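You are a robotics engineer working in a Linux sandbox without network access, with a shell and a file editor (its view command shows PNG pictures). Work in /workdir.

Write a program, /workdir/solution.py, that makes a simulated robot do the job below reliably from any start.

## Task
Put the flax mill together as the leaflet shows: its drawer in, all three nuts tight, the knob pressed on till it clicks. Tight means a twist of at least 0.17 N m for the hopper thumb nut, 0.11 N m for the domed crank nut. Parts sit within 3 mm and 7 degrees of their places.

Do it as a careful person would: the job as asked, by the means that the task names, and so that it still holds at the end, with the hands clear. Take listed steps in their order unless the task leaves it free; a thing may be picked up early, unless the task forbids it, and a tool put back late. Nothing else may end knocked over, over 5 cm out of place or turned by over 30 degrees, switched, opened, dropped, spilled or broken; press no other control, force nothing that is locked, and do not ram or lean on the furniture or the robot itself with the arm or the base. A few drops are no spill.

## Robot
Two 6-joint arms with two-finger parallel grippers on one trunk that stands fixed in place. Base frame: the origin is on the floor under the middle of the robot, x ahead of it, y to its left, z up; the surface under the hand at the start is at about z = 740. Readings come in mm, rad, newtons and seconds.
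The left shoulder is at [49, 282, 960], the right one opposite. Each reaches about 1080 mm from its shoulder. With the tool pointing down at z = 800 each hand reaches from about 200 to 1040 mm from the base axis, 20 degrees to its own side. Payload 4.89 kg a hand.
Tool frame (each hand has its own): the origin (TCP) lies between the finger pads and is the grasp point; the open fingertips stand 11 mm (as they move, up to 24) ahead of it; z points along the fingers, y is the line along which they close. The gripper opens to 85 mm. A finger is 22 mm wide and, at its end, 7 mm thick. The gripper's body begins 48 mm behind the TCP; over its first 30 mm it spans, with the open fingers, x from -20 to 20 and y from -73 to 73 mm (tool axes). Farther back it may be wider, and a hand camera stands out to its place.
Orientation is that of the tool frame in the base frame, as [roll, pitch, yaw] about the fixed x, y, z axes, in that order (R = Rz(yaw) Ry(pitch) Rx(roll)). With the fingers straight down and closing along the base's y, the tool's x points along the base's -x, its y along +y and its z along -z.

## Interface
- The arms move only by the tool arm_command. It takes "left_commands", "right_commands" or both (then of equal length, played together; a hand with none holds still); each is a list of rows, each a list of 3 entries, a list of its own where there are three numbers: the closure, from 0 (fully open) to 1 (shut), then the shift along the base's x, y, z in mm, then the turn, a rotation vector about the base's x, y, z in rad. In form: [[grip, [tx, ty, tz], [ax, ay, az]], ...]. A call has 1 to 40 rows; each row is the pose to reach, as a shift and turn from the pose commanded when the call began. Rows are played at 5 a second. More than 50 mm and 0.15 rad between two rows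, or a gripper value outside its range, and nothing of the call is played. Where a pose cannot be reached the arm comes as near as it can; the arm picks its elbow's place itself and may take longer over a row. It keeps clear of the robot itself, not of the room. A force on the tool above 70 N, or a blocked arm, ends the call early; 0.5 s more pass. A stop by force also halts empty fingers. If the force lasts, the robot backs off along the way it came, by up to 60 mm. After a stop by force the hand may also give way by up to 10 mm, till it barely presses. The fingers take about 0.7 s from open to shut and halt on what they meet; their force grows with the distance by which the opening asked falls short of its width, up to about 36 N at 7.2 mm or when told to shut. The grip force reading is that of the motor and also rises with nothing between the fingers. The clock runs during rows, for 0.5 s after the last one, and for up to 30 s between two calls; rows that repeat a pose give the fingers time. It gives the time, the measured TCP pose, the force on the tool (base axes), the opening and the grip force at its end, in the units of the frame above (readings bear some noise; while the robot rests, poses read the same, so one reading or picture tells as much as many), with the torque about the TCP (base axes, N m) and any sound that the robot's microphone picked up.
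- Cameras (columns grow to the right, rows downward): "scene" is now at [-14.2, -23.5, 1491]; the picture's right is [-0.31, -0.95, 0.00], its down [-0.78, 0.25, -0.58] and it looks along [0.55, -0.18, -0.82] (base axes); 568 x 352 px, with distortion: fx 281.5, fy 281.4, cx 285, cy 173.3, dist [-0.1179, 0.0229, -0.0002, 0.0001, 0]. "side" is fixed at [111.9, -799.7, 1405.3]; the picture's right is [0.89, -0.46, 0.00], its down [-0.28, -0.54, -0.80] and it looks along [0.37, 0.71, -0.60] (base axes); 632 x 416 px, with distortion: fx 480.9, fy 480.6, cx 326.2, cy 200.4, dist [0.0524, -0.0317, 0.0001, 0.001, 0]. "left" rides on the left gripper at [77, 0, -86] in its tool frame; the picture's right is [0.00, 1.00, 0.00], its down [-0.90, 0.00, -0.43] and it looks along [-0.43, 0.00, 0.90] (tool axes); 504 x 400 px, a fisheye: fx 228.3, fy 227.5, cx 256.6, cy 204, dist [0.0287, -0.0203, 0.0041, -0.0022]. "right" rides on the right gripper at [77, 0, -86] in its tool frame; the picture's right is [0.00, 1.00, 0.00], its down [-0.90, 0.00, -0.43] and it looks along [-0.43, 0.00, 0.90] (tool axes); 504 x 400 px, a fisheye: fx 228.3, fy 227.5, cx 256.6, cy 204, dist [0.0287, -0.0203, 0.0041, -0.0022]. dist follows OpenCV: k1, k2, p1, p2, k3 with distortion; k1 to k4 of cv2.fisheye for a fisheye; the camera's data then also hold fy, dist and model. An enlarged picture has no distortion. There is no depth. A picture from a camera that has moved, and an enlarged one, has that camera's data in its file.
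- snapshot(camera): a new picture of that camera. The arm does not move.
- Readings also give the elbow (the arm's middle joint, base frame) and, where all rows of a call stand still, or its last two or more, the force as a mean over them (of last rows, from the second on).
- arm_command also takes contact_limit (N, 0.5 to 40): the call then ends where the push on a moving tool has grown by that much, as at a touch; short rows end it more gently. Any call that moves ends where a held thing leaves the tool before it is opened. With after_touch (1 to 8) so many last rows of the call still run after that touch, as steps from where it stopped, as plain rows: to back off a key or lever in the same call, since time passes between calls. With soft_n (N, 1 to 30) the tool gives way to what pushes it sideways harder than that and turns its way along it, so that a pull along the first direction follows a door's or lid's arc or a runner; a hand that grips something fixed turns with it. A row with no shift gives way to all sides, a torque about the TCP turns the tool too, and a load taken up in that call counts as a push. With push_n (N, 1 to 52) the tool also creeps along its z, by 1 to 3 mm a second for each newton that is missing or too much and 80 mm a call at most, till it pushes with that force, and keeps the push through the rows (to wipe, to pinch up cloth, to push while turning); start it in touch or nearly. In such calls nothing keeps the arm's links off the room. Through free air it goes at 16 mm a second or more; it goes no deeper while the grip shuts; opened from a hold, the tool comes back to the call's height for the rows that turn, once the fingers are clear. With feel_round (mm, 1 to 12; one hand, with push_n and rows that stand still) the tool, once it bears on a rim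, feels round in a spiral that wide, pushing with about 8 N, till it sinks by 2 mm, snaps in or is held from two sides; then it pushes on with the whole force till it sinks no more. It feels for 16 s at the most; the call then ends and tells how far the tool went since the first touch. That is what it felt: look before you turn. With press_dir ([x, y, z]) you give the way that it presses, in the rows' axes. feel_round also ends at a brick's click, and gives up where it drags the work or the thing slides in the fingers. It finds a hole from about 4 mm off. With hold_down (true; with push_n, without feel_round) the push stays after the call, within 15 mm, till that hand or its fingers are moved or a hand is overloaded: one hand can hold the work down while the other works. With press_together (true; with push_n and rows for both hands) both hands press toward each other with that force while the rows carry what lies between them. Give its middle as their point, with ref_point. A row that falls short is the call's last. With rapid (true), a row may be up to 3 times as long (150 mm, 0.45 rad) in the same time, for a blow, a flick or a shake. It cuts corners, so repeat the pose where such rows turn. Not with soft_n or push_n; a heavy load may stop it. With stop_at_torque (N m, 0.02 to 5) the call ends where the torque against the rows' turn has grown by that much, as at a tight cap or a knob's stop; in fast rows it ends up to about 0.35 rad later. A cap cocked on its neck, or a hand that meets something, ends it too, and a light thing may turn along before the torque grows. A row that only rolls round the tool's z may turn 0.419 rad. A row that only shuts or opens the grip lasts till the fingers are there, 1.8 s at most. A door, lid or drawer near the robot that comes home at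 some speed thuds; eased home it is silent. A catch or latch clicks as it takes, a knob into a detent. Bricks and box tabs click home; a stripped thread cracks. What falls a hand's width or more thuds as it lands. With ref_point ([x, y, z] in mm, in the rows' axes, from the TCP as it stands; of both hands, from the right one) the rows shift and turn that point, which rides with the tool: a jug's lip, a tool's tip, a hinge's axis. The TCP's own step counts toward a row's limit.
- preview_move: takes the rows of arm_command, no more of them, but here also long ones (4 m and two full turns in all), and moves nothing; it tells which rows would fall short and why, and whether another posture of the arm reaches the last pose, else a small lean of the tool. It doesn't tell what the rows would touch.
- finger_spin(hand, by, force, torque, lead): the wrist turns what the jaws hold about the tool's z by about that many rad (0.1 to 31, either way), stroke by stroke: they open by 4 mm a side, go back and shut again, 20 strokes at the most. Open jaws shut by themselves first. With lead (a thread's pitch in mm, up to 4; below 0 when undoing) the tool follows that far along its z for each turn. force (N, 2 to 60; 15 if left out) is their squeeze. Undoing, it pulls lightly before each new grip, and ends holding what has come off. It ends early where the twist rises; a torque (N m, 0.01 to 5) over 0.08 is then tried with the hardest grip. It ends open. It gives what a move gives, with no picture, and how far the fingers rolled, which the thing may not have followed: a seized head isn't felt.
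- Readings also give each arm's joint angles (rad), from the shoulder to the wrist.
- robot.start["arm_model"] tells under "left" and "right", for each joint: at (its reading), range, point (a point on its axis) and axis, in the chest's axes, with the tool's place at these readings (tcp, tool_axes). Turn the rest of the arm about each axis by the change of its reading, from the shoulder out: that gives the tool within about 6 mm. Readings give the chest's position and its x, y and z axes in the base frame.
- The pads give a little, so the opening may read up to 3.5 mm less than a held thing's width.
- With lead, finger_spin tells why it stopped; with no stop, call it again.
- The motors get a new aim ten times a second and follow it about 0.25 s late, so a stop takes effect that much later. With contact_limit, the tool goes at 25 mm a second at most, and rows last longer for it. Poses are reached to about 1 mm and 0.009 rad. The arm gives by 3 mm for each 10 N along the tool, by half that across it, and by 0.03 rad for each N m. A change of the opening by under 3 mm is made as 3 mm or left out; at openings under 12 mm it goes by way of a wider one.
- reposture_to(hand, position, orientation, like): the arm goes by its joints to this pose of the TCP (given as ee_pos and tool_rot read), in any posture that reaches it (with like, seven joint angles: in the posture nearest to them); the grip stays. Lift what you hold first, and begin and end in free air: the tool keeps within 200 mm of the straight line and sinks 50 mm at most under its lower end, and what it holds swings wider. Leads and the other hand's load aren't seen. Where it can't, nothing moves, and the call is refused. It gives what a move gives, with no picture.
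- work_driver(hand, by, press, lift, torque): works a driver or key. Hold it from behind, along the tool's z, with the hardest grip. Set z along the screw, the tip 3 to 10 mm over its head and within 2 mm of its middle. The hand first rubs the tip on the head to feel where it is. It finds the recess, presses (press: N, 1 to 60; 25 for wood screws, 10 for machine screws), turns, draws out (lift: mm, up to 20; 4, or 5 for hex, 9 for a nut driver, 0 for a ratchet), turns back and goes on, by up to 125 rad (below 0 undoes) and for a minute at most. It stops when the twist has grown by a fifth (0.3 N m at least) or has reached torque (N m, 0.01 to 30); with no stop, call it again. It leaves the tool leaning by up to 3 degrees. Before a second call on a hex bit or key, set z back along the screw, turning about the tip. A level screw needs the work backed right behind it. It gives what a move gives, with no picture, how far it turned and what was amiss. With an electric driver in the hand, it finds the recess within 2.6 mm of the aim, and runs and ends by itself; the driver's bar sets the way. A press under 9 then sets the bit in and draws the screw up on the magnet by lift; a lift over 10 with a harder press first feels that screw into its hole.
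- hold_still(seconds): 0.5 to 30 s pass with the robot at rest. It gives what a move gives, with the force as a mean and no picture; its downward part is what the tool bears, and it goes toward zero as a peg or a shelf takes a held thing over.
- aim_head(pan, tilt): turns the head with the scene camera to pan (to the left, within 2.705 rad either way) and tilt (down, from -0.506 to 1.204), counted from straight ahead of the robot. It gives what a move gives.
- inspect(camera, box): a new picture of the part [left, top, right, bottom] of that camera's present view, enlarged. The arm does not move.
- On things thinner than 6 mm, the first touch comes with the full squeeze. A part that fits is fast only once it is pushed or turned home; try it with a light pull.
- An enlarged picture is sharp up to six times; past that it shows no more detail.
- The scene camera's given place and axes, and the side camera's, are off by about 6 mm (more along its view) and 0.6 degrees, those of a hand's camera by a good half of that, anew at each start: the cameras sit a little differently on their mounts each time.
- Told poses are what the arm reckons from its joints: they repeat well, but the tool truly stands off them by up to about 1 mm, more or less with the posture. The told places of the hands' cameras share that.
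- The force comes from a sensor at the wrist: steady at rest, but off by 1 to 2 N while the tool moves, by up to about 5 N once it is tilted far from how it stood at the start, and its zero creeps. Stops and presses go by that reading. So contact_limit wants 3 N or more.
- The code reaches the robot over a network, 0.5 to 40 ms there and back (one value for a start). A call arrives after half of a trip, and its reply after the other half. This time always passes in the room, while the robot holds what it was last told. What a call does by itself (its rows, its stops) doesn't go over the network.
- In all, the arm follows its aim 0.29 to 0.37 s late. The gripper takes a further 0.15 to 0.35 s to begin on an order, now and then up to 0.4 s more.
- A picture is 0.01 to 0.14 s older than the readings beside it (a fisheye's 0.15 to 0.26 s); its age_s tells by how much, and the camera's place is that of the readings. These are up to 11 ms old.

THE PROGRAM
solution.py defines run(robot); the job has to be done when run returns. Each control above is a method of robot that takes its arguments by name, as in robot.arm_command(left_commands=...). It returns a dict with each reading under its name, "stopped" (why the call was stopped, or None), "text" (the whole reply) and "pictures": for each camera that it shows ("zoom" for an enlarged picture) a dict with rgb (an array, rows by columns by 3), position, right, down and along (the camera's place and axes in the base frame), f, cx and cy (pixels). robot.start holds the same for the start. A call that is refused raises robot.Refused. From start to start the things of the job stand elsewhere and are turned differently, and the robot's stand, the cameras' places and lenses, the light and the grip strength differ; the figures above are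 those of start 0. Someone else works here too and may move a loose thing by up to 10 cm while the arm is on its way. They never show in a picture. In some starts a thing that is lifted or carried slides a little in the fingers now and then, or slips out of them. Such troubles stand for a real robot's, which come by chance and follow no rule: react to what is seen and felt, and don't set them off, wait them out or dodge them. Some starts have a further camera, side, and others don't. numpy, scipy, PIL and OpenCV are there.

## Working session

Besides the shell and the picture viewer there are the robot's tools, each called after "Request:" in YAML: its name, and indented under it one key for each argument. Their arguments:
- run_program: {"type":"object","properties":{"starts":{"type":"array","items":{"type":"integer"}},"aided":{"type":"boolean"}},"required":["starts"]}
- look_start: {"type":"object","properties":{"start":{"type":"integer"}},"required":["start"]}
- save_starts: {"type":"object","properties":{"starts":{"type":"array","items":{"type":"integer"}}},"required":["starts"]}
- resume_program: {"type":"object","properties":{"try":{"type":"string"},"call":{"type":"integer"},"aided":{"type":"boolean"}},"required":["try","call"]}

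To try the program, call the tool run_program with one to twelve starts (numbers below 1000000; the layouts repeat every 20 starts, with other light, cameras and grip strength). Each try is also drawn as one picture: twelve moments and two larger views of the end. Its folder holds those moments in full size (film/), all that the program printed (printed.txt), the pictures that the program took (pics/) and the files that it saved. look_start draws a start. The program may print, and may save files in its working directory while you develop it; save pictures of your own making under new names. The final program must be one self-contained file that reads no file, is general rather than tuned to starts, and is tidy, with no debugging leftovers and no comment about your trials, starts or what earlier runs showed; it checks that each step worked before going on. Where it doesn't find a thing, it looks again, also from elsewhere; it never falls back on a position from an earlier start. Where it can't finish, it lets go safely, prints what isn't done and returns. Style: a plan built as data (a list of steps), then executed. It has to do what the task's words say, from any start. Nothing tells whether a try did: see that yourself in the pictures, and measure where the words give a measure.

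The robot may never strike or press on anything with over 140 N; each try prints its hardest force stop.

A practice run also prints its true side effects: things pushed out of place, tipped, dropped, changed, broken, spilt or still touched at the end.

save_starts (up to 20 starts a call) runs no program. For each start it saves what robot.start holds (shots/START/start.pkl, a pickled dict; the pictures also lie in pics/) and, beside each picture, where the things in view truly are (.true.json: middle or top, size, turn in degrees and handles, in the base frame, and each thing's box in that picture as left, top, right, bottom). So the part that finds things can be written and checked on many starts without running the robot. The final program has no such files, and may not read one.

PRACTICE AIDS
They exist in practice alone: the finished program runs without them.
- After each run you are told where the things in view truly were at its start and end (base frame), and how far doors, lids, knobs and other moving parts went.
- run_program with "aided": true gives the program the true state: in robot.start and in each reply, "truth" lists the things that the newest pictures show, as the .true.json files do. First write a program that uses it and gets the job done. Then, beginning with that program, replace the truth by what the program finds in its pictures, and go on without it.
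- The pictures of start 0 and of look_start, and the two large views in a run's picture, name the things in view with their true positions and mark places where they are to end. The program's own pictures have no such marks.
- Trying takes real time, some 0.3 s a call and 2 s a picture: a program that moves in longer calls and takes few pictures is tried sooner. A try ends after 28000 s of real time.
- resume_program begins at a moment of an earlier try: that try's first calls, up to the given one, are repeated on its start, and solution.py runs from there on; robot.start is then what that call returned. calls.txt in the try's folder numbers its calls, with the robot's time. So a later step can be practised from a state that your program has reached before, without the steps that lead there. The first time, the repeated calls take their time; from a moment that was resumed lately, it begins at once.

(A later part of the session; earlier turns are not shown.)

```bash
cd /workdir; cat src/e_bench.py
```

```text
# ---------------------------------------------------------------- finding, fetching and carrying

FOUND, SEEN = 0.2, 0.25
FINE = (0.8, 0.5, 0.4, 0.3)
STEEPEST = 0.9  # how far a hand may lean to turn a fallen part over


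def opening_for(width):
    return max(width + 14, 26)


def is_off_table(tool, width, margin):
    tips, wrist = (lowest([body]) - TABLE for body in gripper(tool, width))
    return tips > margin and wrist > 6


def upward(hold):
    """What of a held part is to point up next: its z, or its -y if the fingers close along its z."""
    return np.array([0, 0, 1]) if abs(hold[1, 2]) < 0.9 else np.array([0, -1, 0])


def resting(shape, hold, width):
    """The tool pose that has a held shape on or just over the table at the origin, as upright as the hand can."""
    x, _, z = hold[:3, :3] @ upward(hold)
    for pitch in np.linspace(np.clip(np.arctan2(x, -z), -STEEPEST, STEEPEST), 0, 14):
        tool = DOWN @ turn(y=pitch)
        tool = shift(*-apply(tool @ hold, shape.middle)[:2], TABLE - lowest([(shape, tool @ hold)])) @ tool
        if is_off_table(tool, width, -5):
            break
    return shift(z=max(0, TABLE + 1 - lowest(gripper(tool, width)))) @ tool


def pinches(thing):
    """The ways to close the fingers on a thing as it lies: merit, tool pose and the width there."""
    pitches = STEEPEST * np.r_[0, np.outer([0.3, 0.55, 0.72, 0.87, 1], [1, -1]).ravel()]
    for point, width, lines in PINCHES[thing.kind]:
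        lines = lines @ thing.frame[:3, :3].T
        level = lines[abs(lines[:, 2]) < min(abs(lines[:, 2]).min() + 0.1, 0.7)]
        for (x, y, z), pitch, depth, aside in product(level, pitches, (6, 3), (0, -4, 4, -7, 7)):
            tool = pose(apply(thing.frame, point), np.arctan2(-x, y)) @ turn(x=np.arcsin(z)) @ DOWN @ turn(y=pitch)
            tool = tool @ shift(aside, 0, depth - fingertip(width))
            if is_off_table(tool, width, 1.2):
                hold = inv(tool) @ thing.frame
                rest = resting(thing.shape, hold, width)
                left = rest @ hold
                askew = tilt_of(left) + np.arccos(np.clip(left[2, :3] @ upward(hold), -1, 1))
                drop = lowest([(thing.shape, left)]) - TABLE
                leaning = tilt_of(tool @ DOWN) ** 2 + tilt_of(rest @ DOWN) ** 2
                yield 0.2 * depth - 0.15 * abs(aside) - 0.25 * drop - 2 * leaning - 7 * askew, tool, width


class Bench:
    """The two hands and what is known of the things on the table."""

    TILES = [(u, v, u + 140, v + 140) for u in (126, 246) for v in (0, 120)]
    INNER, OUTER = [(520, 240), (660, 150)], [(720, 430), (420, 430)]

    def __init__(self, robot):
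        self.hands = [Hand(robot, 'left'), Hand(robot, 'right')]
        self.things = {kind: Thing(kind) for kind in SHAPES}
        self.things['second thumb nut'] = Thing('thumb nut')
        self.leaflet, self.body = self.things['leaflet'], self.things['body']
        self.body.fitted = True
        self.survey, self.missed, self.refusal = None, [], robot.Refused

    def bodies(self, *but):
        """The (shape, pose) pairs of the things that stand in a known place."""
        but = [*but, *(hand.load for hand in self.hands)]
        return [(t.shape, t.frame) for t in self.things.values() if t.frame is not None and t not in but]

    def leaflet_bodies(self):
        return self.bodies(*self.loose(), *self.fitted())

    def loose(self):
        held = [hand.load for hand in self.hands]
        return [t for t in self.things.values() if not t.fitted and t is not self.leaflet and t not in held]

    def fitted(self):
        return [t for t in self.things.values() if t.fitted]

    def mill(self):
        """The shape of the body with all that is on it so far, in the body's frame."""
        fitted = self.fitted()
        if len(fitted) == 1:
            return self.body.shape
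        return joined([(t.shape, inv(self.body.frame) @ t.frame) for t in fitted])

    def mill_is_at(self, frame):
        change = frame @ inv(self.body.frame)
        for thing in self.fitted():
            thing.frame = change @ thing.frame

    def other(self, hand):
        return self.hands[hand is self.hands[0]]

    def hand_for(self, *places):
        return min(self.hands, key=lambda hand: max(hand.strain(p) for p in places))

    def taker(self, thing, *places):
        """The hand that is to handle a thing at some places."""
        return self.hand_for(*places)

    # ---- moving

    def over_loose(self):
        """A height that clears the loose parts wherever they are."""
        return TABLE + 18 + max([25] + [t.shape.high[2] for t in self.loose()])

    def over_all(self):
        return max([self.over_loose()] + [t.top + 15 for t in self.fitted() if t.frame is not None])

    def above(self, hand, tool):
        return hand.lifted(tool, self.over_all())

    def route(self, hand, goal):
        """The corners of a way up, across and down to a goal. A load stays low while the way is free."""
        def across(start, end, height):
            ends = hand.lifted(start, height), hand.lifted(end, height)
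            lack = max(0, height - min(lowest(hand.bodies(tool)) for tool in hand.way(*ends)))
            return [shift(z=lack) @ tool for tool in (ends[0], *hand.way(*ends))]

        def is_free(tool, obstacles, margin):
            return clearance(hand.bodies(tool), obstacles, margin) >= margin

        corners = [hand.aim]
        if hand.load:
            way = across(hand.aim, shift(z=TABLE - goal[2, 3]) @ goal, self.over_loose())
            free = list(takewhile(lambda tool: is_free(tool, self.bodies(*self.loose()), 25), way))
            corners += free[:1] + free[-1:]
        if apart(corners[-1], goal) > 1 or norm(rotation_between(corners[-1], goal)) > 0.02:
            for extra in range(0, 241, 30):
                way = [shift(z=extra) @ tool for tool in across(corners[-1], goal, self.over_all())]
                if all(is_free(tool, self.leaflet_bodies(), 10) for tool in way[1:-1]):
                    break
            corners += [way[0], way[-1]]
        return [b for a, b in zip(corners, corners[1:]) if min(norm(b - a), norm(b - goal)) > 0.5] + [goal]

    def travel(self, hand, goal, opening=None, rest=2):
        hand.move(*self.route(hand, goal), opening=opening, rest=rest)

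    def upright_over(self, hand, tool):
        """The pose high over a tool pose's wrist in which the fingers point straight down."""
        return self.cleared(hand, self.above(hand, pose([*wrist_point(tool)[:2], tool[2, 3]], yaw_of(tool)) @ DOWN))

    def come_up(self, hand):
        self.travel(hand, self.upright_over(hand, hand.aim), rest=0)

    def first_reached(self, hand, options):
        """The first of a few options, each led by a tool pose, that the arm can get to and away from, or None."""
        for option in islice(options, 12):
            way_out = [shift(z=55) @ tool for tool in (self.above(hand, option[0]), self.upright_over(hand, option[0]))]
            if hand.reaches(*self.route(hand, option[0]), *way_out):
                return option
        return None

    def park(self, hand):
        place = pose([400, 500 * hand.sign, TABLE + 350]) @ DOWN
        if apart(hand.tool, place) > 20:
            self.travel(hand, place, rest=0)

    def use(self, hand):
        self.park(self.other(hand))
        return hand

    # ---- surveying

    def overlook(self, stations):
        """Views of the table by each hand from each station, the right hand's being mirrored."""
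        views = []
        for x, y in stations:
            for hand in sorted(self.hands, key=lambda hand: hand.sign * hand.tool[1, 3]):
                station = pose([x, y * hand.sign, TABLE + 450]) @ DOWN
                lifted = shift(z=(station - hand.aim)[2, 3] * 0.6) @ hand.aim
                hand.move(lifted, station, opening=85, rest=2)
            views += [hand.pictures(self.TILES) for hand in self.hands]
        for view in views:
            chart = Chart(view, view.eye[:2] - [120, 220], view.eye[:2] + [220, 220], TABLE, 4)
            view.camera.cast = view.camera.cast + np.median(chart.hues[chart.known], 0)
        return views

    def find_mill(self, views):
        self.survey = Survey(views)
        score, frame = match(views, self.leaflet.shape, shift(700, 0, TABLE), 250, 0.45, finest=2.5)
        self.leaflet.frame = frame if score > 0.15 else None
        taken = self.leaflet_bodies()
        if self.body.frame is None:
            spots = self.survey.spots(self.body.shape, taken, 2)
            score, frame = best_of([self.survey.test(self.body, spot, taken) for spot in spots])
            self.body.frame = frame if score > FOUND else None
        else:
            score, frame = match(views, self.mill(), self.body.frame, 12, 0.1, taken=taken, finest=1.0)
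            if score < SEEN:
                score, frame = match(views, self.mill(), self.body.frame, 120, 1.5, taken=taken, finest=1.0)
            if score > FOUND:
                self.mill_is_at(frame)
        return score > FOUND

    def find_among(self, things, spots):
        """Shares some spots out among things. A spot where a close look missed a thing counts for less."""
        def merit(thing, score, frame):
            place = apply(frame, thing.shape.middle)
            return score * 0.6 ** sum(kind == thing.kind and norm(place - p) < 20 for kind, p in self.missed)

        tried, places = [], []
        for spot in spots:
            found = [self.survey.test(thing, spot, self.bodies()) for thing in things]
            place = np.mean([apply(frame, thing.shape.middle) for thing, (_, frame) in zip(things, found)], 0)
            if len(things) == 1 or all(norm(place - other) > 15 for other in places):
                tried.append(found)
                places.append(place)
        merits = np.array([[merit(thing, *pair) for thing, pair in zip(things, found)] for found in tried])
        for j, k in zip(*linear_sum_assignment(merits.reshape(len(tried), len(things)), maximize=True)):
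            things[k].frame = tried[j][k][1] if tried[j][k][0] > FOUND else None

    def find_parts(self):
        """Finds the loose parts that are not where they were known to be, the large ones first."""
        for thing in self.loose():
            if thing.frame is not None:
                views, others = self.survey.nearest(thing.middle), self.bodies(thing)
                if match(views, thing.shape, thing.frame, 4, 0.05, others)[0] < SEEN:
                    thing.frame = None
        missing = [t for t in self.loose() if t.frame is None]
        for thing in missing:
            if thing.kind not in BRASS:
                most = 2 if thing.shape.radius > 40 else 12
                self.find_among([thing], self.survey.spots(thing.shape, self.bodies(), most))
        brass = [t for t in missing if t.kind in BRASS]
        if brass:
            self.find_among(brass, self.survey.spots(SHAPES['bush'], self.bodies(), 2 * len(brass) + 1))
        return [t for t in missing if t.frame is None]

    def look_round(self, views):
        """Finds where everything is; if something is missing, looks from further out, and for fallen parts."""
        def missing(views):
            return self.find_parts() if self.find_mill(views) else [self.body]

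        lost = missing(views)
        for thing in lost:
            thing.fallen = not thing.fitted
        if lost:
            missing(views[:2 * len(self.INNER)] + self.overlook(self.OUTER))

    def miss(self, thing, what=None):
        """The trouble with a thing that is not as it was thought to be; a loose one has to be found anew."""
        if not thing.fitted:
            self.missed.append((thing.kind, thing.middle))
            thing.frame, thing.fallen = None, True
        return Trouble(what or f'the {thing.kind} is not where it was')

    def set_up_camera(self, hand):
        """Calibrates a hand's camera on the body; gives how much like the slot each long side looks."""
        self.use(hand)
        frame, views = self.body.frame, []
        sides = [frame @ pose([0, 0, 135], yaw) @ shift(-60) @ DOWN for yaw in (-pi / 2, pi / 2)]
        sides = [s if hand.can_turn_to(s) else turn_about(s, -0.3 * np.sign(hand.wrist(s))) for s in sides]
        sides.sort(key=lambda tool: abs(hand.wrist(tool)))
        high = [pose(frame[:3, 3] + [20, y * hand.sign, 330]) @ DOWN for y in (110, -70)]
        for tool in high + sides:
            self.travel(hand, self.cleared(hand, self.workable(hand, tool)), opening=85)
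            views.append(hand.look(apply(frame, [0, 0, 70]), 115))
        frame = calibrate(views, self.body.shape, frame)
        if min(scan([view], self.body.shape, [frame], 0, 0.7)[0] for view in views) < 0.3:
            hand.camera.mount = np.eye(4)
            raise Trouble('the body does not look the same from all sides')
        self.body.frame = frame
        return np.array([match(views[2:], SLOT, frame @ turn(z=yaw), 0.5, 0, [(self.body.shape, frame)], finest=0.7)[0]
                         for yaw in (0, pi)])

    def workable(self, hand, tool):
        """A pose drawn toward the middle of the table till the arm can stand there."""
        while hand.strain(wrist_point(tool)) > hand.REACH:
            tool = shift(*10 * unit([600, 0] - tool[:2, 3])) @ tool
        return tool

    def cleared(self, hand, tool):
        """A pose raised till the hand is well clear of everything."""
        while clearance(hand.bodies(tool) + gripper(tool, 85), self.bodies()) < 10:
            tool = shift(z=15) @ tool
        return tool

    # ---- looking closely

    def vantage(self, hand, thing, eyes=()):
        """A pose with a good view of a thing, from another side than the eyes had."""
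        def merit(tool):
            ray = (tool @ LENS)[:3, 3] - thing.middle
            seen = visible(apply(thing.frame, thing.shape.points[::7]), thing.middle + ray, self.bodies(thing))
            news = sum(min(norm(unit(ray) - unit(eye - thing.middle)), 0.6) for eye in eyes)
            return 10 * seen.mean() + 8 * news - norm(ray) / 50 - 0.3 * abs(hand.wrist(tool) - hand.wrist(hand.tool))

        tools = [self.workable(hand, pose(thing.middle, k * pi / 6) @ DOWN) for k in range(12)]
        tools = [self.cleared(hand, hand.lifted(t, self.over_loose() + 25)) for t in tools if hand.can_turn_to(t)]
        ahead = [t for t in tools if apply(inv(t), thing.middle)[0] > -40] or tools
        return max(ahead, key=merit)

    def examine(self, thing):
        """Looks at a loose thing from two sides, to tell just where and which way up it lies."""
        hand = self.use(min(self.hands, key=lambda hand: norm(thing.middle[:2] - hand.base)))
        size, others, views, found = norm(thing.shape.high - thing.shape.low) / 2, self.bodies(thing), [], []
        reach = 16 + 0.6 * size * thing.fallen
        for _ in range(2):
            self.travel(hand, self.vantage(hand, thing, [view.eye for view in views]), 85)
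            views.append(hand.look(thing.middle, size + reach))
        step = max(0.3, size / 50)
        for (shape, laid), yaw in product(thing.postures, (0, pi)):
            frame = pose([*thing.middle[:2], TABLE], yaw) @ shift(*-shape.middle[:2])
            frame = match(views, shape, frame, reach, pi / 2, others)[1]
            level = refine(views, shape, frame, (2, 2, 0, 0, 0, 0.1 * bool(shape.period)), FINE, others) @ laid
            leaning = refine(views, thing.shape, level, (3, 3, 3, 0.3, 0.3, 0.1), (3, 3, 2, 2, 1.5, 1) + FINE, others,
                             shift(*apply(level, thing.shape.middle)))
            for frame, weight in ((level, 1), (leaning, 0.75)):
                scores = [scan([view], thing.shape, [frame], 0, step, others)[0] for view in views]
                found.append((weight * (1 + 0.15 * frame[:2, 2] @ thing.frame[:2, 2]) * np.sqrt(np.prod(scores)), frame))
        score, frame = best_of(found)
        if score < SEEN:
            raise self.miss(thing)
        thing.frame = frame
        thing.fallen = not thing.upright
        return found

    def sight(self, hand, thing, reach):
        """Measures where an upright thing stands, and makes sure that it is what it was taken for."""
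        shape, others = thing.shape, self.bodies(thing)
        view = hand.look(thing.middle, max(shape.radius, shape.high[2] * 0.35) + reach + 4)
        swing = pi if shape.radius < 40 and reach > 5 else max(0.02 * reach, 6 / shape.radius * (shape.radius < 40))
        score, frame = match([view], shape, thing.frame, reach, swing, others)
        if thing.kind in BRASS:
            def merit(other):
                fit = match([view], other.shape, frame, 5, 0, others)[0]
                return fit * len(view.edges(other.shape, frame, others)[0]) ** 0.25

            truly = max([thing] + [t for t in self.loose() if t.kind in BRASS and t.kind != thing.kind], key=merit)
            if truly is not thing and match([view], truly.shape, frame, 5, 0, others)[0] > SEEN:
                thing.frame, truly.frame = truly.frame, frame
                thing.fallen, truly.fallen = truly.fallen, False
                return False
        if score < SEEN:
            raise self.miss(thing)
        if thing.kind == 'ring':
            turns = [turn_about(frame, angle) for angle in np.arange(0, pi, 0.05)]
            frame = scan([view], Shape(*RING_LUGS), turns, 0, 0.3, [*others, (Shape(*RING_WALL), frame)])[1]
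        thing.frame = refine([view], shape, frame, (2, 2, 0, 0, 0, 0.1 * bool(shape.period)), FINE, others)
        return True

    def sight_mill(self, hand):
        """Measures where the mill stands; gives the view."""
        mill, frame = self.mill(), self.body.frame
        others = self.bodies(*self.fitted())
        view = hand.look(apply(frame, [0, 0, 0.4 * mill.high[2] + 50]), 95)
        score, frame = best_of([match([view], mill, frame, reach, reach / 160, others, finest=0.6) for reach in (1, 8)])
        if score < FOUND:
            raise Trouble('the mill is not where it was')
        self.mill_is_at(refine([view], mill, frame, (2, 2, 0, 0, 0, 0.03), (1.2, 0.8, 0.6), others))
        return view

    def look_at_load(self, hand):
        shape = hand.load.shape
        return hand.look(hand.load.middle, max(shape.radius, shape.high[2] * 0.4) + 12, with_load=False)

    def note_hold(self, hand, view, frame):
        hand.load.frame, hand.hold, hand.pictured = frame, inv(hand.tool) @ frame, inv(view.frame) @ frame

    def sight_load(self, hand):
        """Measures how the load sits in the fingers now; it may have slid or swung between the pads."""
        shape, view = hand.load.shape, self.look_at_load(hand)
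        before, step = view.frame @ hand.pictured, max(0.3, shape.radius / 120)
        pads = hand.tool @ shift(z=fingertip(hand.opening) - 5)
        frame = refine([view], shape, before, (0.3, 0.4, 0.3, 0.002, 0.01, 0.003), FINE, pivot=pads)
        score = scan([view], shape, [frame], 0, step)[0]
        if score < 0.8 * hand.pictured_score:
            slides = [pads @ shift(z=z) @ turn(y=a) @ inv(pads) @ before
                      for z in range(-2, 13) for a in np.arange(-0.5, 0.51, 0.0625)]
            slid = scan([view], shape, slides, max(1.2, shape.radius / 8), 2 * step)[1]
            slid = refine([view], shape, slid, (1, 0.7, 2, 0.002, 0.1, 0.01), (1.5, 1) + FINE, pivot=pads)
            slid_score = scan([view], shape, [slid], 0, step)[0]
            if slid_score > 1.25 * score:
                frame, score = slid, slid_score
        if score > 0.5 * hand.pictured_score:
            self.note_hold(hand, view, frame)
        if score <= 0.5 * hand.pictured_score or tilt_of(DOWN @ hand.hold) > 0.25:
            raise Trouble(f'the {hand.load.kind} sits askew in the fingers')
        return norm((frame - before)[:3, 3]), 100 * score

    # ---- taking and leaving

    def grasp_for(self, hand, thing, merit=lambda hold: 0):
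        """The tool pose and the opening with which an upright thing is best taken from above, or None.

        Merit rates the thing's pose in the tool frame for what is to be done with it."""
        grip, others = GRIPS[thing.kind], self.bodies(thing)
        top = apply(thing.frame, [[*grip.at, thing.shape.high[2]]])
        options = []
        for tool in grip.tools():
            hold, tool = inv(tool), thing.frame @ tool
            if hand.can_work_at(tool):
                for opening in (opening_for(grip.width), grip.width + 8)[thing is self.body:]:
                    gap = clearance(hand.limbs(tool, opening), others, 8)
                    if gap > 5:
                        break
                if gap > 1.5:
                    in_view = visible(top, (tool @ LENS)[:3, 3], others)[0]
                    effort = abs(hand.wrist(tool) - hand.wrist(hand.tool)) + abs(hand.wrist(tool))
                    options.append((gap + 0.3 * opening + 5 * in_view - 0.5 * effort + merit(hold), tool, opening))
        options.sort(key=lambda option: -option[0])
        return self.first_reached(hand, (option[1:] for option in options if np.isfinite(option[0])))

    def pick(self, hand, thing, merit):
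        """Takes an upright thing from above, after two looks; tells whether it could be taken so."""
        for reach in (16, 5):
            grasp = self.grasp_for(hand, thing, merit)
            if not grasp:
                self.move_aside(thing)
                return False
            tool, opening = grasp
            hover = shift(z=thing.top + 8 - tool[2, 3] + fingertip(opening)) @ tool
            far = self.cleared(hand, self.workable(hand, self.above(hand, hover) @ shift(-20)))
            self.travel(hand, far if reach > 5 else hover, opening)
            if not self.sight(hand, thing, reach):
                return False
        if not thing.shape.period:
            thing.frame = pose(thing.frame[:3, 3], yaw_of(hand.tool))
        grip = GRIPS[thing.kind]
        self.grab(hand, thing, min((thing.frame @ t for t in grip.tools()), key=lambda t: norm((t - tool)[:3, :3])))
        view = self.look_at_load(hand)
        frame = match([view], thing.shape, thing.frame, 3, 0.3 if thing.shape.radius < 20 else 0.04)[1]
        frame = refine([view], thing.shape, frame, (2, 2, 0, 0, 0, 0.05 * bool(thing.shape.period)), FINE)
        self.note_hold(hand, view, frame)
        hand.pictured_score = scan([view], thing.shape, [frame], 0, max(0.3, thing.shape.radius / 120))[0]
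        return True

    def grab(self, hand, thing, tool, width=None, slack=3.5):
        """Comes straight down to a tool pose and shuts the fingers on a thing."""
        width = width or GRIPS[thing.kind].width
        over = shift(z=max(0, hand.aim[2, 3] - tool[2, 3] - 4)) @ tool
        if hand.move(over, tool, contact_limit=5) and hand.tool[2, 3] > tool[2, 3] + 2.5:
            raise self.miss(thing, f'the fingers met something on the way down to the {thing.kind}')
        hand.open(0)
        if not -slack < hand.opening - width < slack:
            hand.open(opening_for(max(width, hand.opening)))
            raise self.miss(thing, f'the fingers did not close on the {thing.kind}')
        hand.load, hand.load_width, hand.hold = thing, hand.opening, inv(hand.tool) @ thing.frame

    def release(self, hand, spare=10):
        hand.open(max(hand.opening + spare, 20))

    def keep_clear(self):
        """The (shape, pose) pairs of the room that loose things must stay out of."""
        return []

    def move_aside(self, thing):
        """Takes a thing however it can be had, and puts it down in the open, as upright as can be.

        A fallen thing that turns out to stand upright is left where it is."""
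        was_fallen = thing.fallen
        self.examine(thing)
        if was_fallen and not thing.fallen:
            return
        ways = sorted(pinches(thing), key=lambda way: -way[0])
        hands = sorted(self.hands, key=lambda hand: norm(thing.middle[:2] - hand.base))
        for margin, hand in product((5, 1.5), hands):
            roomy = ((tool, width) for merit, tool, width in ways if (margin < 5 or merit > ways[0][0] - 4)
                     and hand.can_work_at(tool) and self.has_room(hand, thing, tool, width, margin))
            way = self.first_reached(self.use(hand), roomy)
            if way:
                tool, width = way
                self.travel(hand, shift(z=thing.top + 30 - tool[2, 3]) @ tool, opening_for(width))
                self.grab(hand, thing, tool, width, 5)
                return self.put_down(hand)
        raise self.miss(thing, f'there is no room for the fingers at the {thing.kind}')

    def has_room(self, hand, thing, tool, width, margin):
        """Whether fingers can come down round a thing, and close on it at nothing but the width meant."""
        return (all(clearance(gripper(tool, w), [(thing.shape, thing.frame)], 1) > 0.5
                    for w in (width + 3, opening_for(width)))
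                and clearance(hand.limbs(tool, opening_for(width)), self.bodies(thing), margin) >= margin)

    def free_spots(self, hand):
        """Tool poses that have the load on the bare table where it can be had again, the nearest first."""
        def awkwardness(tool):
            return abs(abs(hand.wrist(tool)) - pi / 2) + 0.2 * abs(hand.wrist(tool) - hand.wrist(hand.tool))

        def is_free(tool):
            return hand.can_work_at(tool) and clearance(hand.limbs(tool, hand.opening + 14), self.bodies()) > 10

        thing, rest = hand.load, resting(hand.load.shape, hand.hold, hand.opening)
        r = thing.shape.radius + 25 + (0 if tilt_of(rest @ hand.hold) < 0.1 else 25)
        halo = Shape(Lathe('', [(r, 0), (r, 40), (max(r, 55), 41), (max(r, 70), 140)]))
        places = np.array([(x, y, TABLE) for x in range(280, 760, 20) for y in range(-500, 501, 20)], float)
        places = places[self.survey.from_edge(places) > r + 30]
        obstacles = self.bodies() + self.keep_clear()
        for place in sorted(places, key=lambda p: norm(p[:2] - thing.middle[:2])):
            taker = self.taker(thing, place, self.body.middle)
            handy = max(taker.strain(place), hand.strain(place)) < hand.REACH - 150
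            if handy and clearance([(halo, shift(*place))], obstacles, 3) > 2:
                tools = sorted((pose([*place[:2], 0], k * pi / 4) @ rest for k in range(8)), key=awkwardness)
                yield from islice(filter(is_free, tools), 3)

    def put_down(self, hand):
        spot = self.first_reached(hand, zip(self.free_spots(hand)))
        if not spot:
            raise Trouble(f'there is no room to put the {hand.load.kind} down')
        tool = spot[0]
        self.travel(hand, shift(z=16) @ tool, rest=0)
        hand.move(shift(z=-10) @ tool, contact_limit=4)
        thing = hand.load
        self.release(hand, 14)
        thing.settle()
        self.come_up(hand)
```

```bash
cd /workdir; sed -n 1,300p src/f_job.py
```

```text
# ---------------------------------------------------------------- the assembly

@dataclass(frozen=True)
class Seat:
    """Where a part goes: its place in the body's frame, the part that takes it, how far above that
    place it may first touch, and the twists that may help it in. A kept part stays in the fingers."""
    place: tuple
    host: str
    lead: float
    twists: tuple = ()
    kept: bool = False


# How far a fitted part may stand turned, and its play along and about its own axes.
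HOST_PLAY = {
    'spindle': (0, (0.3, 0.3, 0, 0.015, 0.015, 0.03)),
    'bush': (0, (1, 1, 0, 0, 0, 0)),
    'crank': (0.35, (0.4, 0.4, 0.3, 0.02, 0.02, 0.1)),
}
MOUTH = shift(y=-144, z=12.8)
HOME = shift(y=-52, z=12)
CRANK_HEIGHT, KNOB_ON_CRANK = 152.5, (CRANK_ARM, 0, 9.7)
# The crank is loose on its square: how far it hangs down when bare, under its nut, and when pressed.
DROOP_BARE, DROOP_HELD, DROOP_PRESSED = 0.22, 0.06, 0.18


class Job(Bench):

    def __init__(self, robot):
        super().__init__(robot)
        self.drawer, self.crank, self.knob = (self.things[name] for name in ('drawer', 'crank', 'knob'))
        self.turner = None

    def get_bearings(self):
        """Finds the body, calibrates both cameras on it, tells its front from its back, finds the rest."""
        self.body.frame = None
        views = self.overlook(self.INNER)
        if not self.find_mill(views):
            raise Trouble('the body is not to be seen')
        front, back = sum(self.set_up_camera(hand) for hand in self.hands)
        if abs(front - back) < 0.1:
            raise Trouble('the slot is not to be seen')
        self.body.frame = self.body.frame @ turn(z=pi * (back > front))
        self.look_round(views)

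    def taker(self, thing, *places):
        return self.turner if self.turner and thing.kind == 'domed nut' else self.hand_for(*places)

    def fetch(self, thing, goal, merit):
        """Picks a thing up with a hand that also reaches the goal; gives that hand."""
        for _ in range(8):
            if thing.frame is None:
                raise Trouble(f'the {thing.kind} is not to be seen')
            hand = self.taker(thing, thing.middle, goal)
            if thing.fallen or max(hand.strain(thing.middle), hand.strain(goal)) > hand.REACH:
                self.move_aside(thing)
            elif self.pick(self.use(hand), thing, lambda hold: merit(hand, hold)):
                return hand
        raise Trouble(f'the {thing.kind} could not be picked up')

    def nearest_hand(self, thing):
        return self.use(min(self.hands, key=lambda hand: apart(hand.tool, thing.frame)))

    def take_hold(self, thing):
        """Has a hand hold the body or a part that is on it; gives that hand."""
        for hand in self.hands:
            if hand.load is thing:
                return hand
        hand = self.use(self.taker(thing, thing.middle))
        grasp = self.grasp_for(hand, thing)
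        if not grasp:
            raise Trouble(f'there is no room for the fingers at the {thing.kind}')
        tool, opening = grasp
        offside = inv(thing.frame) @ tool
        self.travel(hand, self.above(hand, tool) @ shift(-35), opening)
        self.sight_mill(hand)
        hand.move(self.above(hand, thing.frame @ offside), shift(z=25) @ thing.frame @ offside)
        self.grab(hand, thing, thing.frame @ offside)
        return hand

    # ---- the drawer

    def setback(self):
        """How far the body has to go backward for the drawer to come in past the leaflet."""
        for back in range(0, 181, 5):
            frame = self.body.frame @ shift(y=back)
            past_leaflet = clearance([(LANE, frame)], self.leaflet_bodies()) > (12 if back else 5)
            if past_leaflet and apply(frame, [0, -133, 0])[0] > 240:
                return back
        raise Trouble('there is no room for the drawer in front of the body')

    def keep_clear(self):
        """The room that loose things must stay out of: the drawer's way in, and the body's way back."""
        if self.drawer.fitted:
            return []
        back = self.setback()
        frames = [self.body.frame @ shift(y=y) for y in np.linspace(0, back, 3)]
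        return [(LANE, frames[-1])] + [(self.body.shape, frame) for frame in frames if back]

    def make_room(self):
        for _ in range(20):
            room = self.keep_clear()
            in_the_way = [t for t in self.loose() if t.frame is not None
                          and clearance([(t.shape, t.frame)], room[t is self.drawer:]) < 6]
            if in_the_way:
                self.move_aside(max(in_the_way, key=lambda t: t.top))
            elif self.setback():
                self.draw_body_back()
            else:
                return
        raise Trouble('the way to the slot stays blocked')

    def draw_body_back(self):
        """Takes the body by the wall of its pocket and slides it backward."""
        hand = self.take_hold(self.body)
        hand.move(self.body.frame @ shift(y=self.setback()) @ inv(hand.hold), contact_limit=25)
        self.release(hand, 8)
        self.body.settle()
        hand.move(self.above(hand, hand.aim), rest=2)
        self.sight_mill(hand)

    def drawer_out(self):
        """How far the drawer stands out of its home."""
        return -(inv(self.body.frame @ HOME) @ self.drawer.frame)[1, 3]

    def start_drawer(self):
        def merit(hand, hold):
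            tool = self.body.frame @ shift(y=-4) @ MOUTH @ inv(hold)
            fits = hand.can_work_at(tool) and clearance(gripper(tool, 70), self.bodies(self.drawer)) > 4
            return 6 * (hold[0, 1] < 0) if fits else -np.inf

        def before_slot(x, y, z):
            return self.body.frame @ shift(x, y, z) @ MOUTH @ inv(hand.hold)

        self.make_room()
        hand = self.fetch(self.drawer, (self.body.frame @ MOUTH)[:3, 3], merit)
        self.inspect_host(hand, self.body, self.body.frame @ shift(y=-4) @ MOUTH)
        self.travel(hand, before_slot(0, -7, 75), rest=0)
        if hand.move(before_slot(0, -7, 0), contact_limit=4, rest=2):
            raise Trouble('something lies in front of the slot')
        for x, z in ((0, 0), (0, 1.2), (0, -1), (1.2, 0), (-1.2, 0), (0, 2.4)):
            self.sight_load(hand)
            hand.move(before_slot(x, -3, z), before_slot(x, 56, z), contact_limit=6)
            if self.drawer_out() < 47:
                self.release(hand, 14)
                self.drawer.frame, self.drawer.fitted = self.body.frame @ shift(y=-self.drawer_out()) @ HOME, True
                return
            hand.move(before_slot(x, -7, z), rest=2)
        raise Trouble('the drawer does not go into the slot')

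    def push_drawer_home(self):
        """Pushes on the drawer's brass pull with shut fingers."""
        def pusher(out, yaw):
            return self.body.frame @ HOME @ pose([0, -out - 39, 12 + fingertip(0)], yaw) @ DOWN

        def merit(yaw):
            tool = pusher(start, yaw)
            return 9 * hand.can_turn_to(tool) + clearance(gripper(tool, 0), self.bodies(), 5) + yaw / 6

        hand, start = self.nearest_hand(self.drawer), self.drawer_out() + 7
        yaw = max((-pi / 2, pi / 2), key=merit)
        self.travel(hand, self.above(hand, pusher(start, yaw)), rest=0)
        hand.open(0)
        hand.move(shift(z=25) @ pusher(start, yaw))
        if hand.move(pusher(start, yaw), contact_limit=5):
            raise Trouble('something lies in front of the drawer')
        hand.move(pusher(-3, yaw), contact_limit=5)
        out = max((inv(self.body.frame) @ (pusher(0, yaw) - hand.tool))[1, 3], 0)
        self.drawer.frame = self.body.frame @ shift(y=-out) @ HOME
        hand.move(pusher(out + 5, yaw), self.above(hand, pusher(out + 28, yaw)), rest=2)
        hand.open(60)
        view = self.sight_mill(hand)
        self.drawer.frame = match([view], self.drawer.shape, self.drawer.frame, 6, 0, self.bodies(self.drawer))[1]
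        if self.drawer_out() > 1.8:
            raise Trouble('the drawer is not home yet')
        self.drawer.frame = self.body.frame @ HOME

    # ---- parts that go on from above

    def inspect_host(self, hand, host, seat):
        """Brings the load over its seat, a little to one side, and measures the mill and the host."""
        def outlook(offset):
            tool = hover @ shift(*offset)
            eye, gap = (tool @ LENS)[:3, 3], clearance(hand.bodies(tool), self.bodies())
            if gap < 8 or not hand.can_turn_to(tool) or hand.strain(wrist_point(tool)) > most:
                return -1
            points = apply(host.frame, host.shape.edges(apply(inv(host.frame), eye))[0][:, 0])
            seen = visible(points, eye, hand.hiders(tool) + self.bodies())
            return np.sqrt(seen @ (1 + 3 * (points[:, 2] > host.top - 12))) * (1 - norm(offset) / 400)

        hover = self.above(hand, seat @ inv(hand.hold))
        most = max(hand.REACH, hand.strain(wrist_point(hover)))
        offsets = product((-150, -80, -35, 0, 30), (0, 50, -50, 110, -110))
        self.travel(hand, hover @ shift(*max(offsets, key=outlook)))
        view, shape = self.sight_mill(hand), host.shape
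        if host is self.body:
            self.mill_is_at(refine([view], shape, host.frame, (1, 1, 0, 0, 0, 0.02), FINE, self.bodies(host)))
        else:
            swing, play = HOST_PLAY[host.kind]
            view = hand.look(apply(host.frame, [*shape.middle[:2], shape.high[2] - 10]), shape.radius + 10)
            frame = match([view], shape, host.frame, 1.5, swing, self.bodies(host), pivot=(0, 0, 0))[1]
            host.frame = refine([view], shape, frame, play, FINE, self.bodies(host))

    def seats(self, thing, seat):
        """The upright poses in which a part may sit on its seat."""
        host, period = self.things[seat.host], thing.shape.period
        place = apply(self.body.frame, seat.place)
        if thing is self.knob:
            place = apply(host.frame, [CRANK_ARM, 0, host.shape.high[2]]) - [0, 0, seat.lead]
        elif host is not self.body:
            place[:2] = apply(host.frame, [0, 0, host.shape.high[2]])[:2]
        if thing is self.crank:
            return [pose(place, self.crank_bearing() + wrap(yaw_of(host.frame) - self.crank_bearing(), pi / 2))]
        first = self.crank_bearing() if thing.kind == 'spindle' else yaw_of(self.body.frame)
        return [pose(place, first + yaw) for yaw in np.arange(0, 2 * pi - 0.01, period or pi / 12)]

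    def put_on(self, name, seat):
        def rating(hand, hold, frame):
            tool = frame @ inv(hold)
            if not hand.can_turn_to(tool):
                return -np.inf
            gap = clearance(gripper(tool, GRIPS[thing.kind].width + 10), self.bodies(thing, host), 6)
            return gap - 0.5 * abs(hand.wrist(tool) - (hand.wrist(hand.tool) if hand.load else 0))

        def merit(hand, hold):
            return max(rating(hand, hold, frame) for frame in self.seats(thing, seat)) if thing.shape.period else 0

        thing, host = self.things[name], self.things[seat.host]
        first = self.seats(thing, seat)[0]
        if thing.fallen and self.is_seated(self.use(self.hand_for(first[:3, 3])), thing, first):
            return
        hand = self.fetch(thing, first[:3, 3], merit)
        if thing.kind.endswith('nut'):
            start = self.stroke(hand, thing, first)[0] - 0.15
            goal = min(self.seats(thing, seat), key=lambda frame: abs(hand.wrist(frame @ inv(hand.hold)) - start))
        else:
            goal = max(self.seats(thing, seat), key=lambda frame: rating(hand, hand.hold, frame))
        for _ in range(3):
            self.inspect_host(hand, host, goal)
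            goal = min(self.seats(thing, seat), key=lambda frame: abs(wrap(yaw_of(frame) - yaw_of(goal))))
            if self.lower(hand, goal, seat):
                thing.fitted = True
                return seat.kept or self.leave(hand, pose(goal[:3, 3], yaw_of(thing.frame)))
        raise Trouble(f'the {name} does not go down to its place')

    def lower(self, hand, goal, seat):
        """Lowers the load onto its seat, feeling for it if need be; tells whether it got all the way down."""
        def tool(z, yaw=0.0):
            return shift(z=z) @ goal @ turn(z=yaw) @ inv(hand.hold)

        def height():
            return (hand.load.frame - goal)[2, 3]

        hand.move(tool(max(height() - 2, seat.lead + 9)), tool(seat.lead + 9), rest=2)
        self.sight_load(hand)
        hand.move(tool(seat.lead + 3), tool(-3), contact_limit=5)
        for yaw in seat.twists:
            if height() > 2:
                hand.move(shift(z=2) @ hand.aim, tool(height() + 2, yaw))
                hand.move(tool(-3, yaw), contact_limit=5)
        if height() > 2:
            hand.move(hand.aim, rest=2, push_n=6, feel_round=3)
            hand.rise(-height() - 3, contact_limit=5)
        return height() < 2

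    def leave(self, hand, frame):
        """Lets go of a part that is on its seat, and makes sure that it stays there."""
        thing = hand.load
        self.release(hand)
        if not self.is_seated(hand, thing, frame):
            raise Trouble(f'the {thing.kind} is not to be seen in its place')

    def is_seated(self, hand, thing, frame):
        """Looks for a part in a pose on the mill, from two sides if need be; notes it as fitted if it is there."""
        elsewhere, eyes = None if thing.fitted else thing.frame, []
        thing.frame = self.crank_pose(yaw_of(frame), DROOP_BARE) if thing is self.crank else frame
        for _ in range(2):
            self.travel(hand, self.vantage(hand, thing, eyes))
            view = hand.look(thing.middle, max(thing.shape.radius, thing.shape.high[2] * 0.35) + 10)
            score, seen = match([view], thing.shape, thing.frame, 2.5, 0.25, self.bodies(thing), pivot=(0, 0, 0))
            thing.fitted, thing.fallen = score > FOUND, score <= FOUND
            if thing.fitted:
                thing.frame = self.crank_pose(yaw_of(seen), DROOP_BARE) if thing is self.crank else frame
                return True
            eyes.append(view.eye)
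        thing.frame = elsewhere
        return False

    # ---- nuts

    def crank_bearing(self):
        """Where the crank is to point: at the hand that will hold it while the other turns the domed nut."""
        def bearing(turner):
            x, y = self.other(turner).base - self.body.middle[:2]
            return np.arctan2(y, x)

        def strain(turner):
            nut = self.things['domed nut']
```

```bash
cd /workdir; sed -n 300,570p src/f_job.py
```

```text
            nut = self.things['domed nut']
            to_nut = 0 if nut.frame is None else min(turner.strain(nut.middle), turner.REACH)
            return max(self.other(turner).strain(wrist_point(self.fork(bearing(turner)))),
                       turner.strain(self.body.middle), to_nut)

        self.turner = self.turner or min(self.hands, key=strain)
        return bearing(self.turner)

    def crank_pose(self, yaw, droop):
        hub = pose(apply(self.body.frame, [0, 0, CRANK_HEIGHT]), yaw)
        return hub @ shift(11.5) @ turn(y=droop) @ shift(-11.5)

    def fork(self, yaw):
        """The tool pose at which open fingers stand on both sides of the end of a crank at a bearing."""
        return self.crank_pose(yaw, 0) @ pose([66, 0, -6.5], pi) @ DOWN @ turn(y=-0.68) @ shift(z=-23)

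    def stroke(self, hand, nut, frame):
        """The wrist angles from which and to which a hand can turn a nut clockwise without touching."""
        grip = GRIPS[nut.kind]
        tool = shift(*frame[:3, 3]) @ shift(z=-Screwing.DEPTH) @ grip.tools()[0]
        if nut.kind == 'domed nut':
            others = gripper(self.fork(yaw_of(self.crank.frame)), 36) + self.bodies(*self.fitted())
        else:
            others = self.bodies(nut, self.body)
        wrists = np.arange(-hand.WRIST_RANGE + 0.1, hand.WRIST_RANGE - 0.05, 0.06)
        free = [clearance(gripper(turn_about(tool, w - hand.wrist(tool)), grip.width + 8), others, 4) > 1.5
                for w in wrists]
        bounds = np.flatnonzero(np.diff(np.r_[0, free, 0])).reshape(-1, 2)
        first, last = max(bounds, key=lambda b: b[1] - b[0], default=(0, 0))
        if last - first < 12:
            raise Trouble(f'there is no room to turn the {nut.kind}')
        return wrists[last - 1], wrists[first]

    def tighten(self, name, twist):
        nut = self.things[name]
        hand = self.take_hold(nut)
        Screwing(hand, nut, *self.stroke(hand, nut, nut.frame)).run(twist)

    def tighten_on_crank(self, name, twist):
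        """Tightens a nut on the spindle while the other hand keeps the crank from going round."""
        blocker, fork = self.other(self.take_hold(self.things[name])), self.fork(yaw_of(self.crank.frame))
        self.travel(blocker, fork @ shift(z=-70), 36, rest=0)
        try:
            if blocker.move(fork, contact_limit=6):
                raise Trouble('the fingers do not get round the crank')
            self.tighten(name, twist)
        finally:
            blocker.move(fork @ shift(z=-70), contact_limit=15)
        self.crank.frame = self.crank_pose(yaw_of(self.crank.frame), DROOP_HELD)

    # ---- the knob

    def crank_is_at(self, bearing):
        """Notes how far the crank, with the knob on its pin, stands turned from the body's length."""
        yaw = yaw_of(self.body.frame) + bearing
        self.crank.frame = self.crank_pose(yaw, DROOP_HELD)
        self.knob.frame = self.crank.frame @ pose(KNOB_ON_CRANK, yaw_of(self.knob.frame) - yaw)

    def swing_crank(self):
        """Leads the crank round by its knob till it lies along the body."""
        def bearing():
            x, y, _ = apply(inv(self.body.frame), self.knob.frame[:3, 3])
            return np.arctan2(y, x)

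        hand, rows = self.take_hold(self.knob), []
        for angle in np.linspace(bearing(), 0, int(abs(bearing()) / 0.12) + 2):
            self.crank_is_at(angle)
            rows.append((hand.closure, self.knob.frame @ inv(hand.hold)))
        hand.play(rows + rows[-1:], contact_limit=10)
        self.release(hand)
        self.crank_is_at(bearing())
        if abs(bearing()) > 0.05:
            raise Trouble('the crank does not follow')

    def press_on(self, thing, axis, most, enough=lambda: False):
        """Presses on a part with shut fingers, a little more each time up to a force, and eases off.

        The fingers give way to whatever does not push along the axis."""
        hand = self.nearest_hand(thing)
        top = apply(thing.frame, [0, 0, thing.shape.high[2]])
        tool = pose(top + [0, 0, fingertip(0)], yaw_of(hand.tool)) @ DOWN
        self.travel(hand, shift(z=16) @ tool, rest=0)
        hand.open(0)
        unloaded = hand.force
        if not hand.move(shift(z=-14) @ tool, contact_limit=3):
            raise Trouble(f'the fingers do not meet the {thing.kind}')
        for _ in range(30):
            push = hand.force - unloaded
            if not enough() and push[2] < most:
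                aside = np.clip(Hand.GIVE * (push - push @ axis * axis)[:2], -0.6, 0.6)
                hand.move(shift(*aside, -1.5) @ hand.aim, contact_limit=30)
        hand.play([(hand.closure, shift(z=z) @ hand.aim) for z in np.cumsum(np.linspace(0.4, 1.6, 22))])

    def press_knob(self):
        def clicked():
            return any(sound in hand.heard for hand in self.hands for sound in ('snap', 'click'))

        if not clicked():
            self.press_on(self.knob, self.crank_pose(yaw_of(self.crank.frame), DROOP_PRESSED)[:3, 2], 40, clicked)
        if not clicked():
            raise Trouble('the knob did not click')

    def level_crank(self):
        """A press on the knob leaves the crank hanging low; a light one on the nut brings it back up."""
        self.press_on(self.things['domed nut'], self.body.frame[:3, 2], 7)

    # ---- ending and beginning again

    def finish(self):
        hand = self.nearest_hand(self.knob)
        hand.move(self.above(hand, hand.aim), rest=2)
        self.sight_mill(hand)
        self.park(hand)

    def let_go(self):
        """Opens fingers that are shut on the mill, lifts both hands, and puts down what they carry."""
        for hand in self.hands:
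            clamped = hand.opening > 3 and hand.closure > closure_for(hand.opening - 3)
            if hand.load.fitted if hand.load else clamped:
                self.release(hand)
            hand.move(self.above(hand, hand.aim), contact_limit=30)
            self.come_up(hand)
        for hand in self.hands:
            if hand.load:
                hand.load.fallen = True
                self.put_down(self.use(hand))

    def start_afresh(self, attempt):
        """Frees the hands and looks where everything is now, the more thoroughly the later the attempt."""
        self.let_go()
        if attempt % 3 == 0:
            for thing in self.loose():
                thing.frame = None
        if self.body.frame is not None:
            self.look_round(self.overlook(self.INNER + self.OUTER * (attempt > 1)))

    def withdraw(self):
        for action in (self.let_go, *(partial(self.park, hand) for hand in self.hands)):
            with suppress(Trouble, self.refusal):
                action()


class Screwing:
    """Turns a nut down its thread, stroke by stroke, between two angles of the wrist."""

    PITCH, DEPTH, MOST_TURNS = 1.0, 6.0, 10

    def __init__(self, hand, nut, start, end):
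        self.hand, self.nut, self.start, self.end = hand, nut, start, end
        self.width = GRIPS[nut.kind].width
        self.shut, self.open = closure_for(self.width - 8), closure_for(self.width + 7.5)
        self.turns = 0.0

    def left(self, tool):
        return self.hand.wrist(tool) - self.end

    def roll(self, rows, closure, angle):
        """Adds rows that turn the hand clockwise by an angle; shut fingers follow the thread down."""
        n = int(abs(angle) / Hand.ROW_ROLL) + 1
        turns = angle / (2 * pi) * (closure != self.open)
        sink = turns * self.PITCH * ((self.nut.frame - rows[-1][1] @ self.hand.hold)[2, 3] < self.DEPTH)
        for _ in range(n):
            rows.append((closure, rows[-1][1] @ shift(z=sink / n) @ turn(z=angle / n)))
        self.turns += turns

    def regrip(self, rows):
        rows.append((self.open, rows[-1][1]))
        self.roll(rows, self.open, self.hand.wrist(rows[-1][1]) - self.start)
        rows.append((self.shut, rows[-1][1]))

    def catch_thread(self):
        """Makes the first stroke about the nut's axis, and then brings the hand onto that axis."""
        hand, axis = self.hand, self.hand.hold[:3, 3]
        hand.move(shift(z=-0.3) @ turn_about(hand.aim, -np.clip(self.left(hand.aim), 0, 2), axis), stop_at_torque=0.12)
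        hand.open(self.width + 7.5)
        hand.move(shift(*(apply(hand.aim, axis) - hand.aim[:3, 3])[:2]) @ hand.aim)

    def spin(self):
        """Makes a few quick strokes; tells whether the twist rose."""
        hand = self.hand
        rows = [(self.open, shift(*np.clip(Hand.GIVE * hand.force[:2], -1, 1)) @ hand.aim)]
        while len(rows) + 2 * (self.start - self.end) / Hand.ROW_ROLL + 4 < Hand.ROWS or len(rows) == 1:
            self.regrip(rows)
            self.roll(rows, self.shut, self.left(rows[-1][1]))
        return hand.play(rows, stop_at_torque=0.11)

    def pull_tight(self, twist):
        """Goes on in short steps, feeling the twist after each; tells whether the nut is tight."""
        hand, felt = self.hand, [0.0]
        while len(felt) < (30 if max(felt) > 0.1 else 9):
            rows = [(1.0, hand.aim)]
            if len(felt) == 1 or self.left(hand.aim) < 0.1:
                self.regrip(rows)
                del rows[0]
            self.roll(rows, 1.0, 0.05 if felt[-1] > twist - 0.08 else 0.1)
            hand.play(rows)
            felt.append(hand.torque[2])
            if sum(f > twist + 0.05 for f in felt) == 2:
                return True
        return False

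    def run(self, twist):
        self.catch_thread()
        while not ((self.spin() or self.turns > self.MOST_TURNS) and self.pull_tight(twist)):
            if self.turns > self.MOST_TURNS + 2 or 'crack' in self.hand.heard:
                raise Trouble(f'the {self.nut.kind} does not get tight')
        self.hand.open(self.width + 9)
        self.nut.frame = shift(z=-self.DEPTH) @ self.nut.frame


# ---------------------------------------------------------------- the plan

@dataclass(frozen=True)
class Step:
    what: str
    action: object
    details: tuple = ()


PLAN = [
    Step('find the parts', Job.get_bearings),
    Step('start the drawer in its slot', Job.start_drawer),
    Step('push the drawer home', Job.push_drawer_home),
    Step('seat the burr ring', Job.put_on, ('ring', Seat((0, 0, 68), 'body', 12, twists=(0.07, -0.07)))),
    Step('stand the spindle in the ring', Job.put_on, ('spindle', Seat((0, 0, 68), 'body', 22))),
    Step('put the hopper on', Job.put_on, ('hopper', Seat((0, 0, 80), 'body', 92))),
    Step('start the first thumb nut', Job.put_on, ('thumb nut', Seat((STUDS[0], 0, 92), 'body', 7, kept=True))),
    Step('tighten the first thumb nut', Job.tighten, ('thumb nut', 0.17)),
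    Step('start the second thumb nut', Job.put_on, ('second thumb nut', Seat((STUDS[1], 0, 92), 'body', 7, kept=True))),
    Step('tighten the second thumb nut', Job.tighten, ('second thumb nut', 0.17)),
    Step('put the flanged bush in', Job.put_on, ('bush', Seat((0, 0, 121), 'spindle', 51))),
    Step('put the cover on', Job.put_on, ('cover', Seat((0, 0, 132), 'bush', 40))),
    Step('put the spacer collar on', Job.put_on, ('collar', Seat((0, 0, 142), 'spindle', 30))),
    Step('put the crank on', Job.put_on,
         ('crank', Seat((0, 0, CRANK_HEIGHT), 'spindle', 19.5, twists=(0.25, -0.25, 0.5, -0.5, 0.75)))),
    Step('start the domed nut', Job.put_on, ('domed nut', Seat((0, 0, 168), 'spindle', 4, kept=True))),
    Step('tighten the domed nut', Job.tighten_on_crank, ('domed nut', 0.11)),
    Step('set the knob on its pin', Job.put_on, ('knob', Seat((CRANK_ARM, 0, 163), 'crank', 14.5, kept=True))),
    Step('swing the crank to where the leaflet shows it', Job.swing_crank),
    Step('press the knob till it clicks', Job.press_knob),
    Step('level the crank', Job.level_crank),
    Step('take the hands away', Job.finish),
]
ATTEMPTS = 9


def run(robot):
    job = Job(robot)
    for k, step in enumerate(PLAN):
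        for attempt in range(ATTEMPTS):
            try:
                if attempt:
                    job.start_afresh(attempt)
                step.action(job, *step.details)
                print(f'Done: {step.what}.')
                break
            except (Trouble, robot.Refused) as trouble:
                print(f'Trying to {step.what}: {trouble}.')
        else:
            job.withdraw()
            print('Not done: ' + '; '.join(s.what for s in PLAN[k:]) + '.')
            return
```

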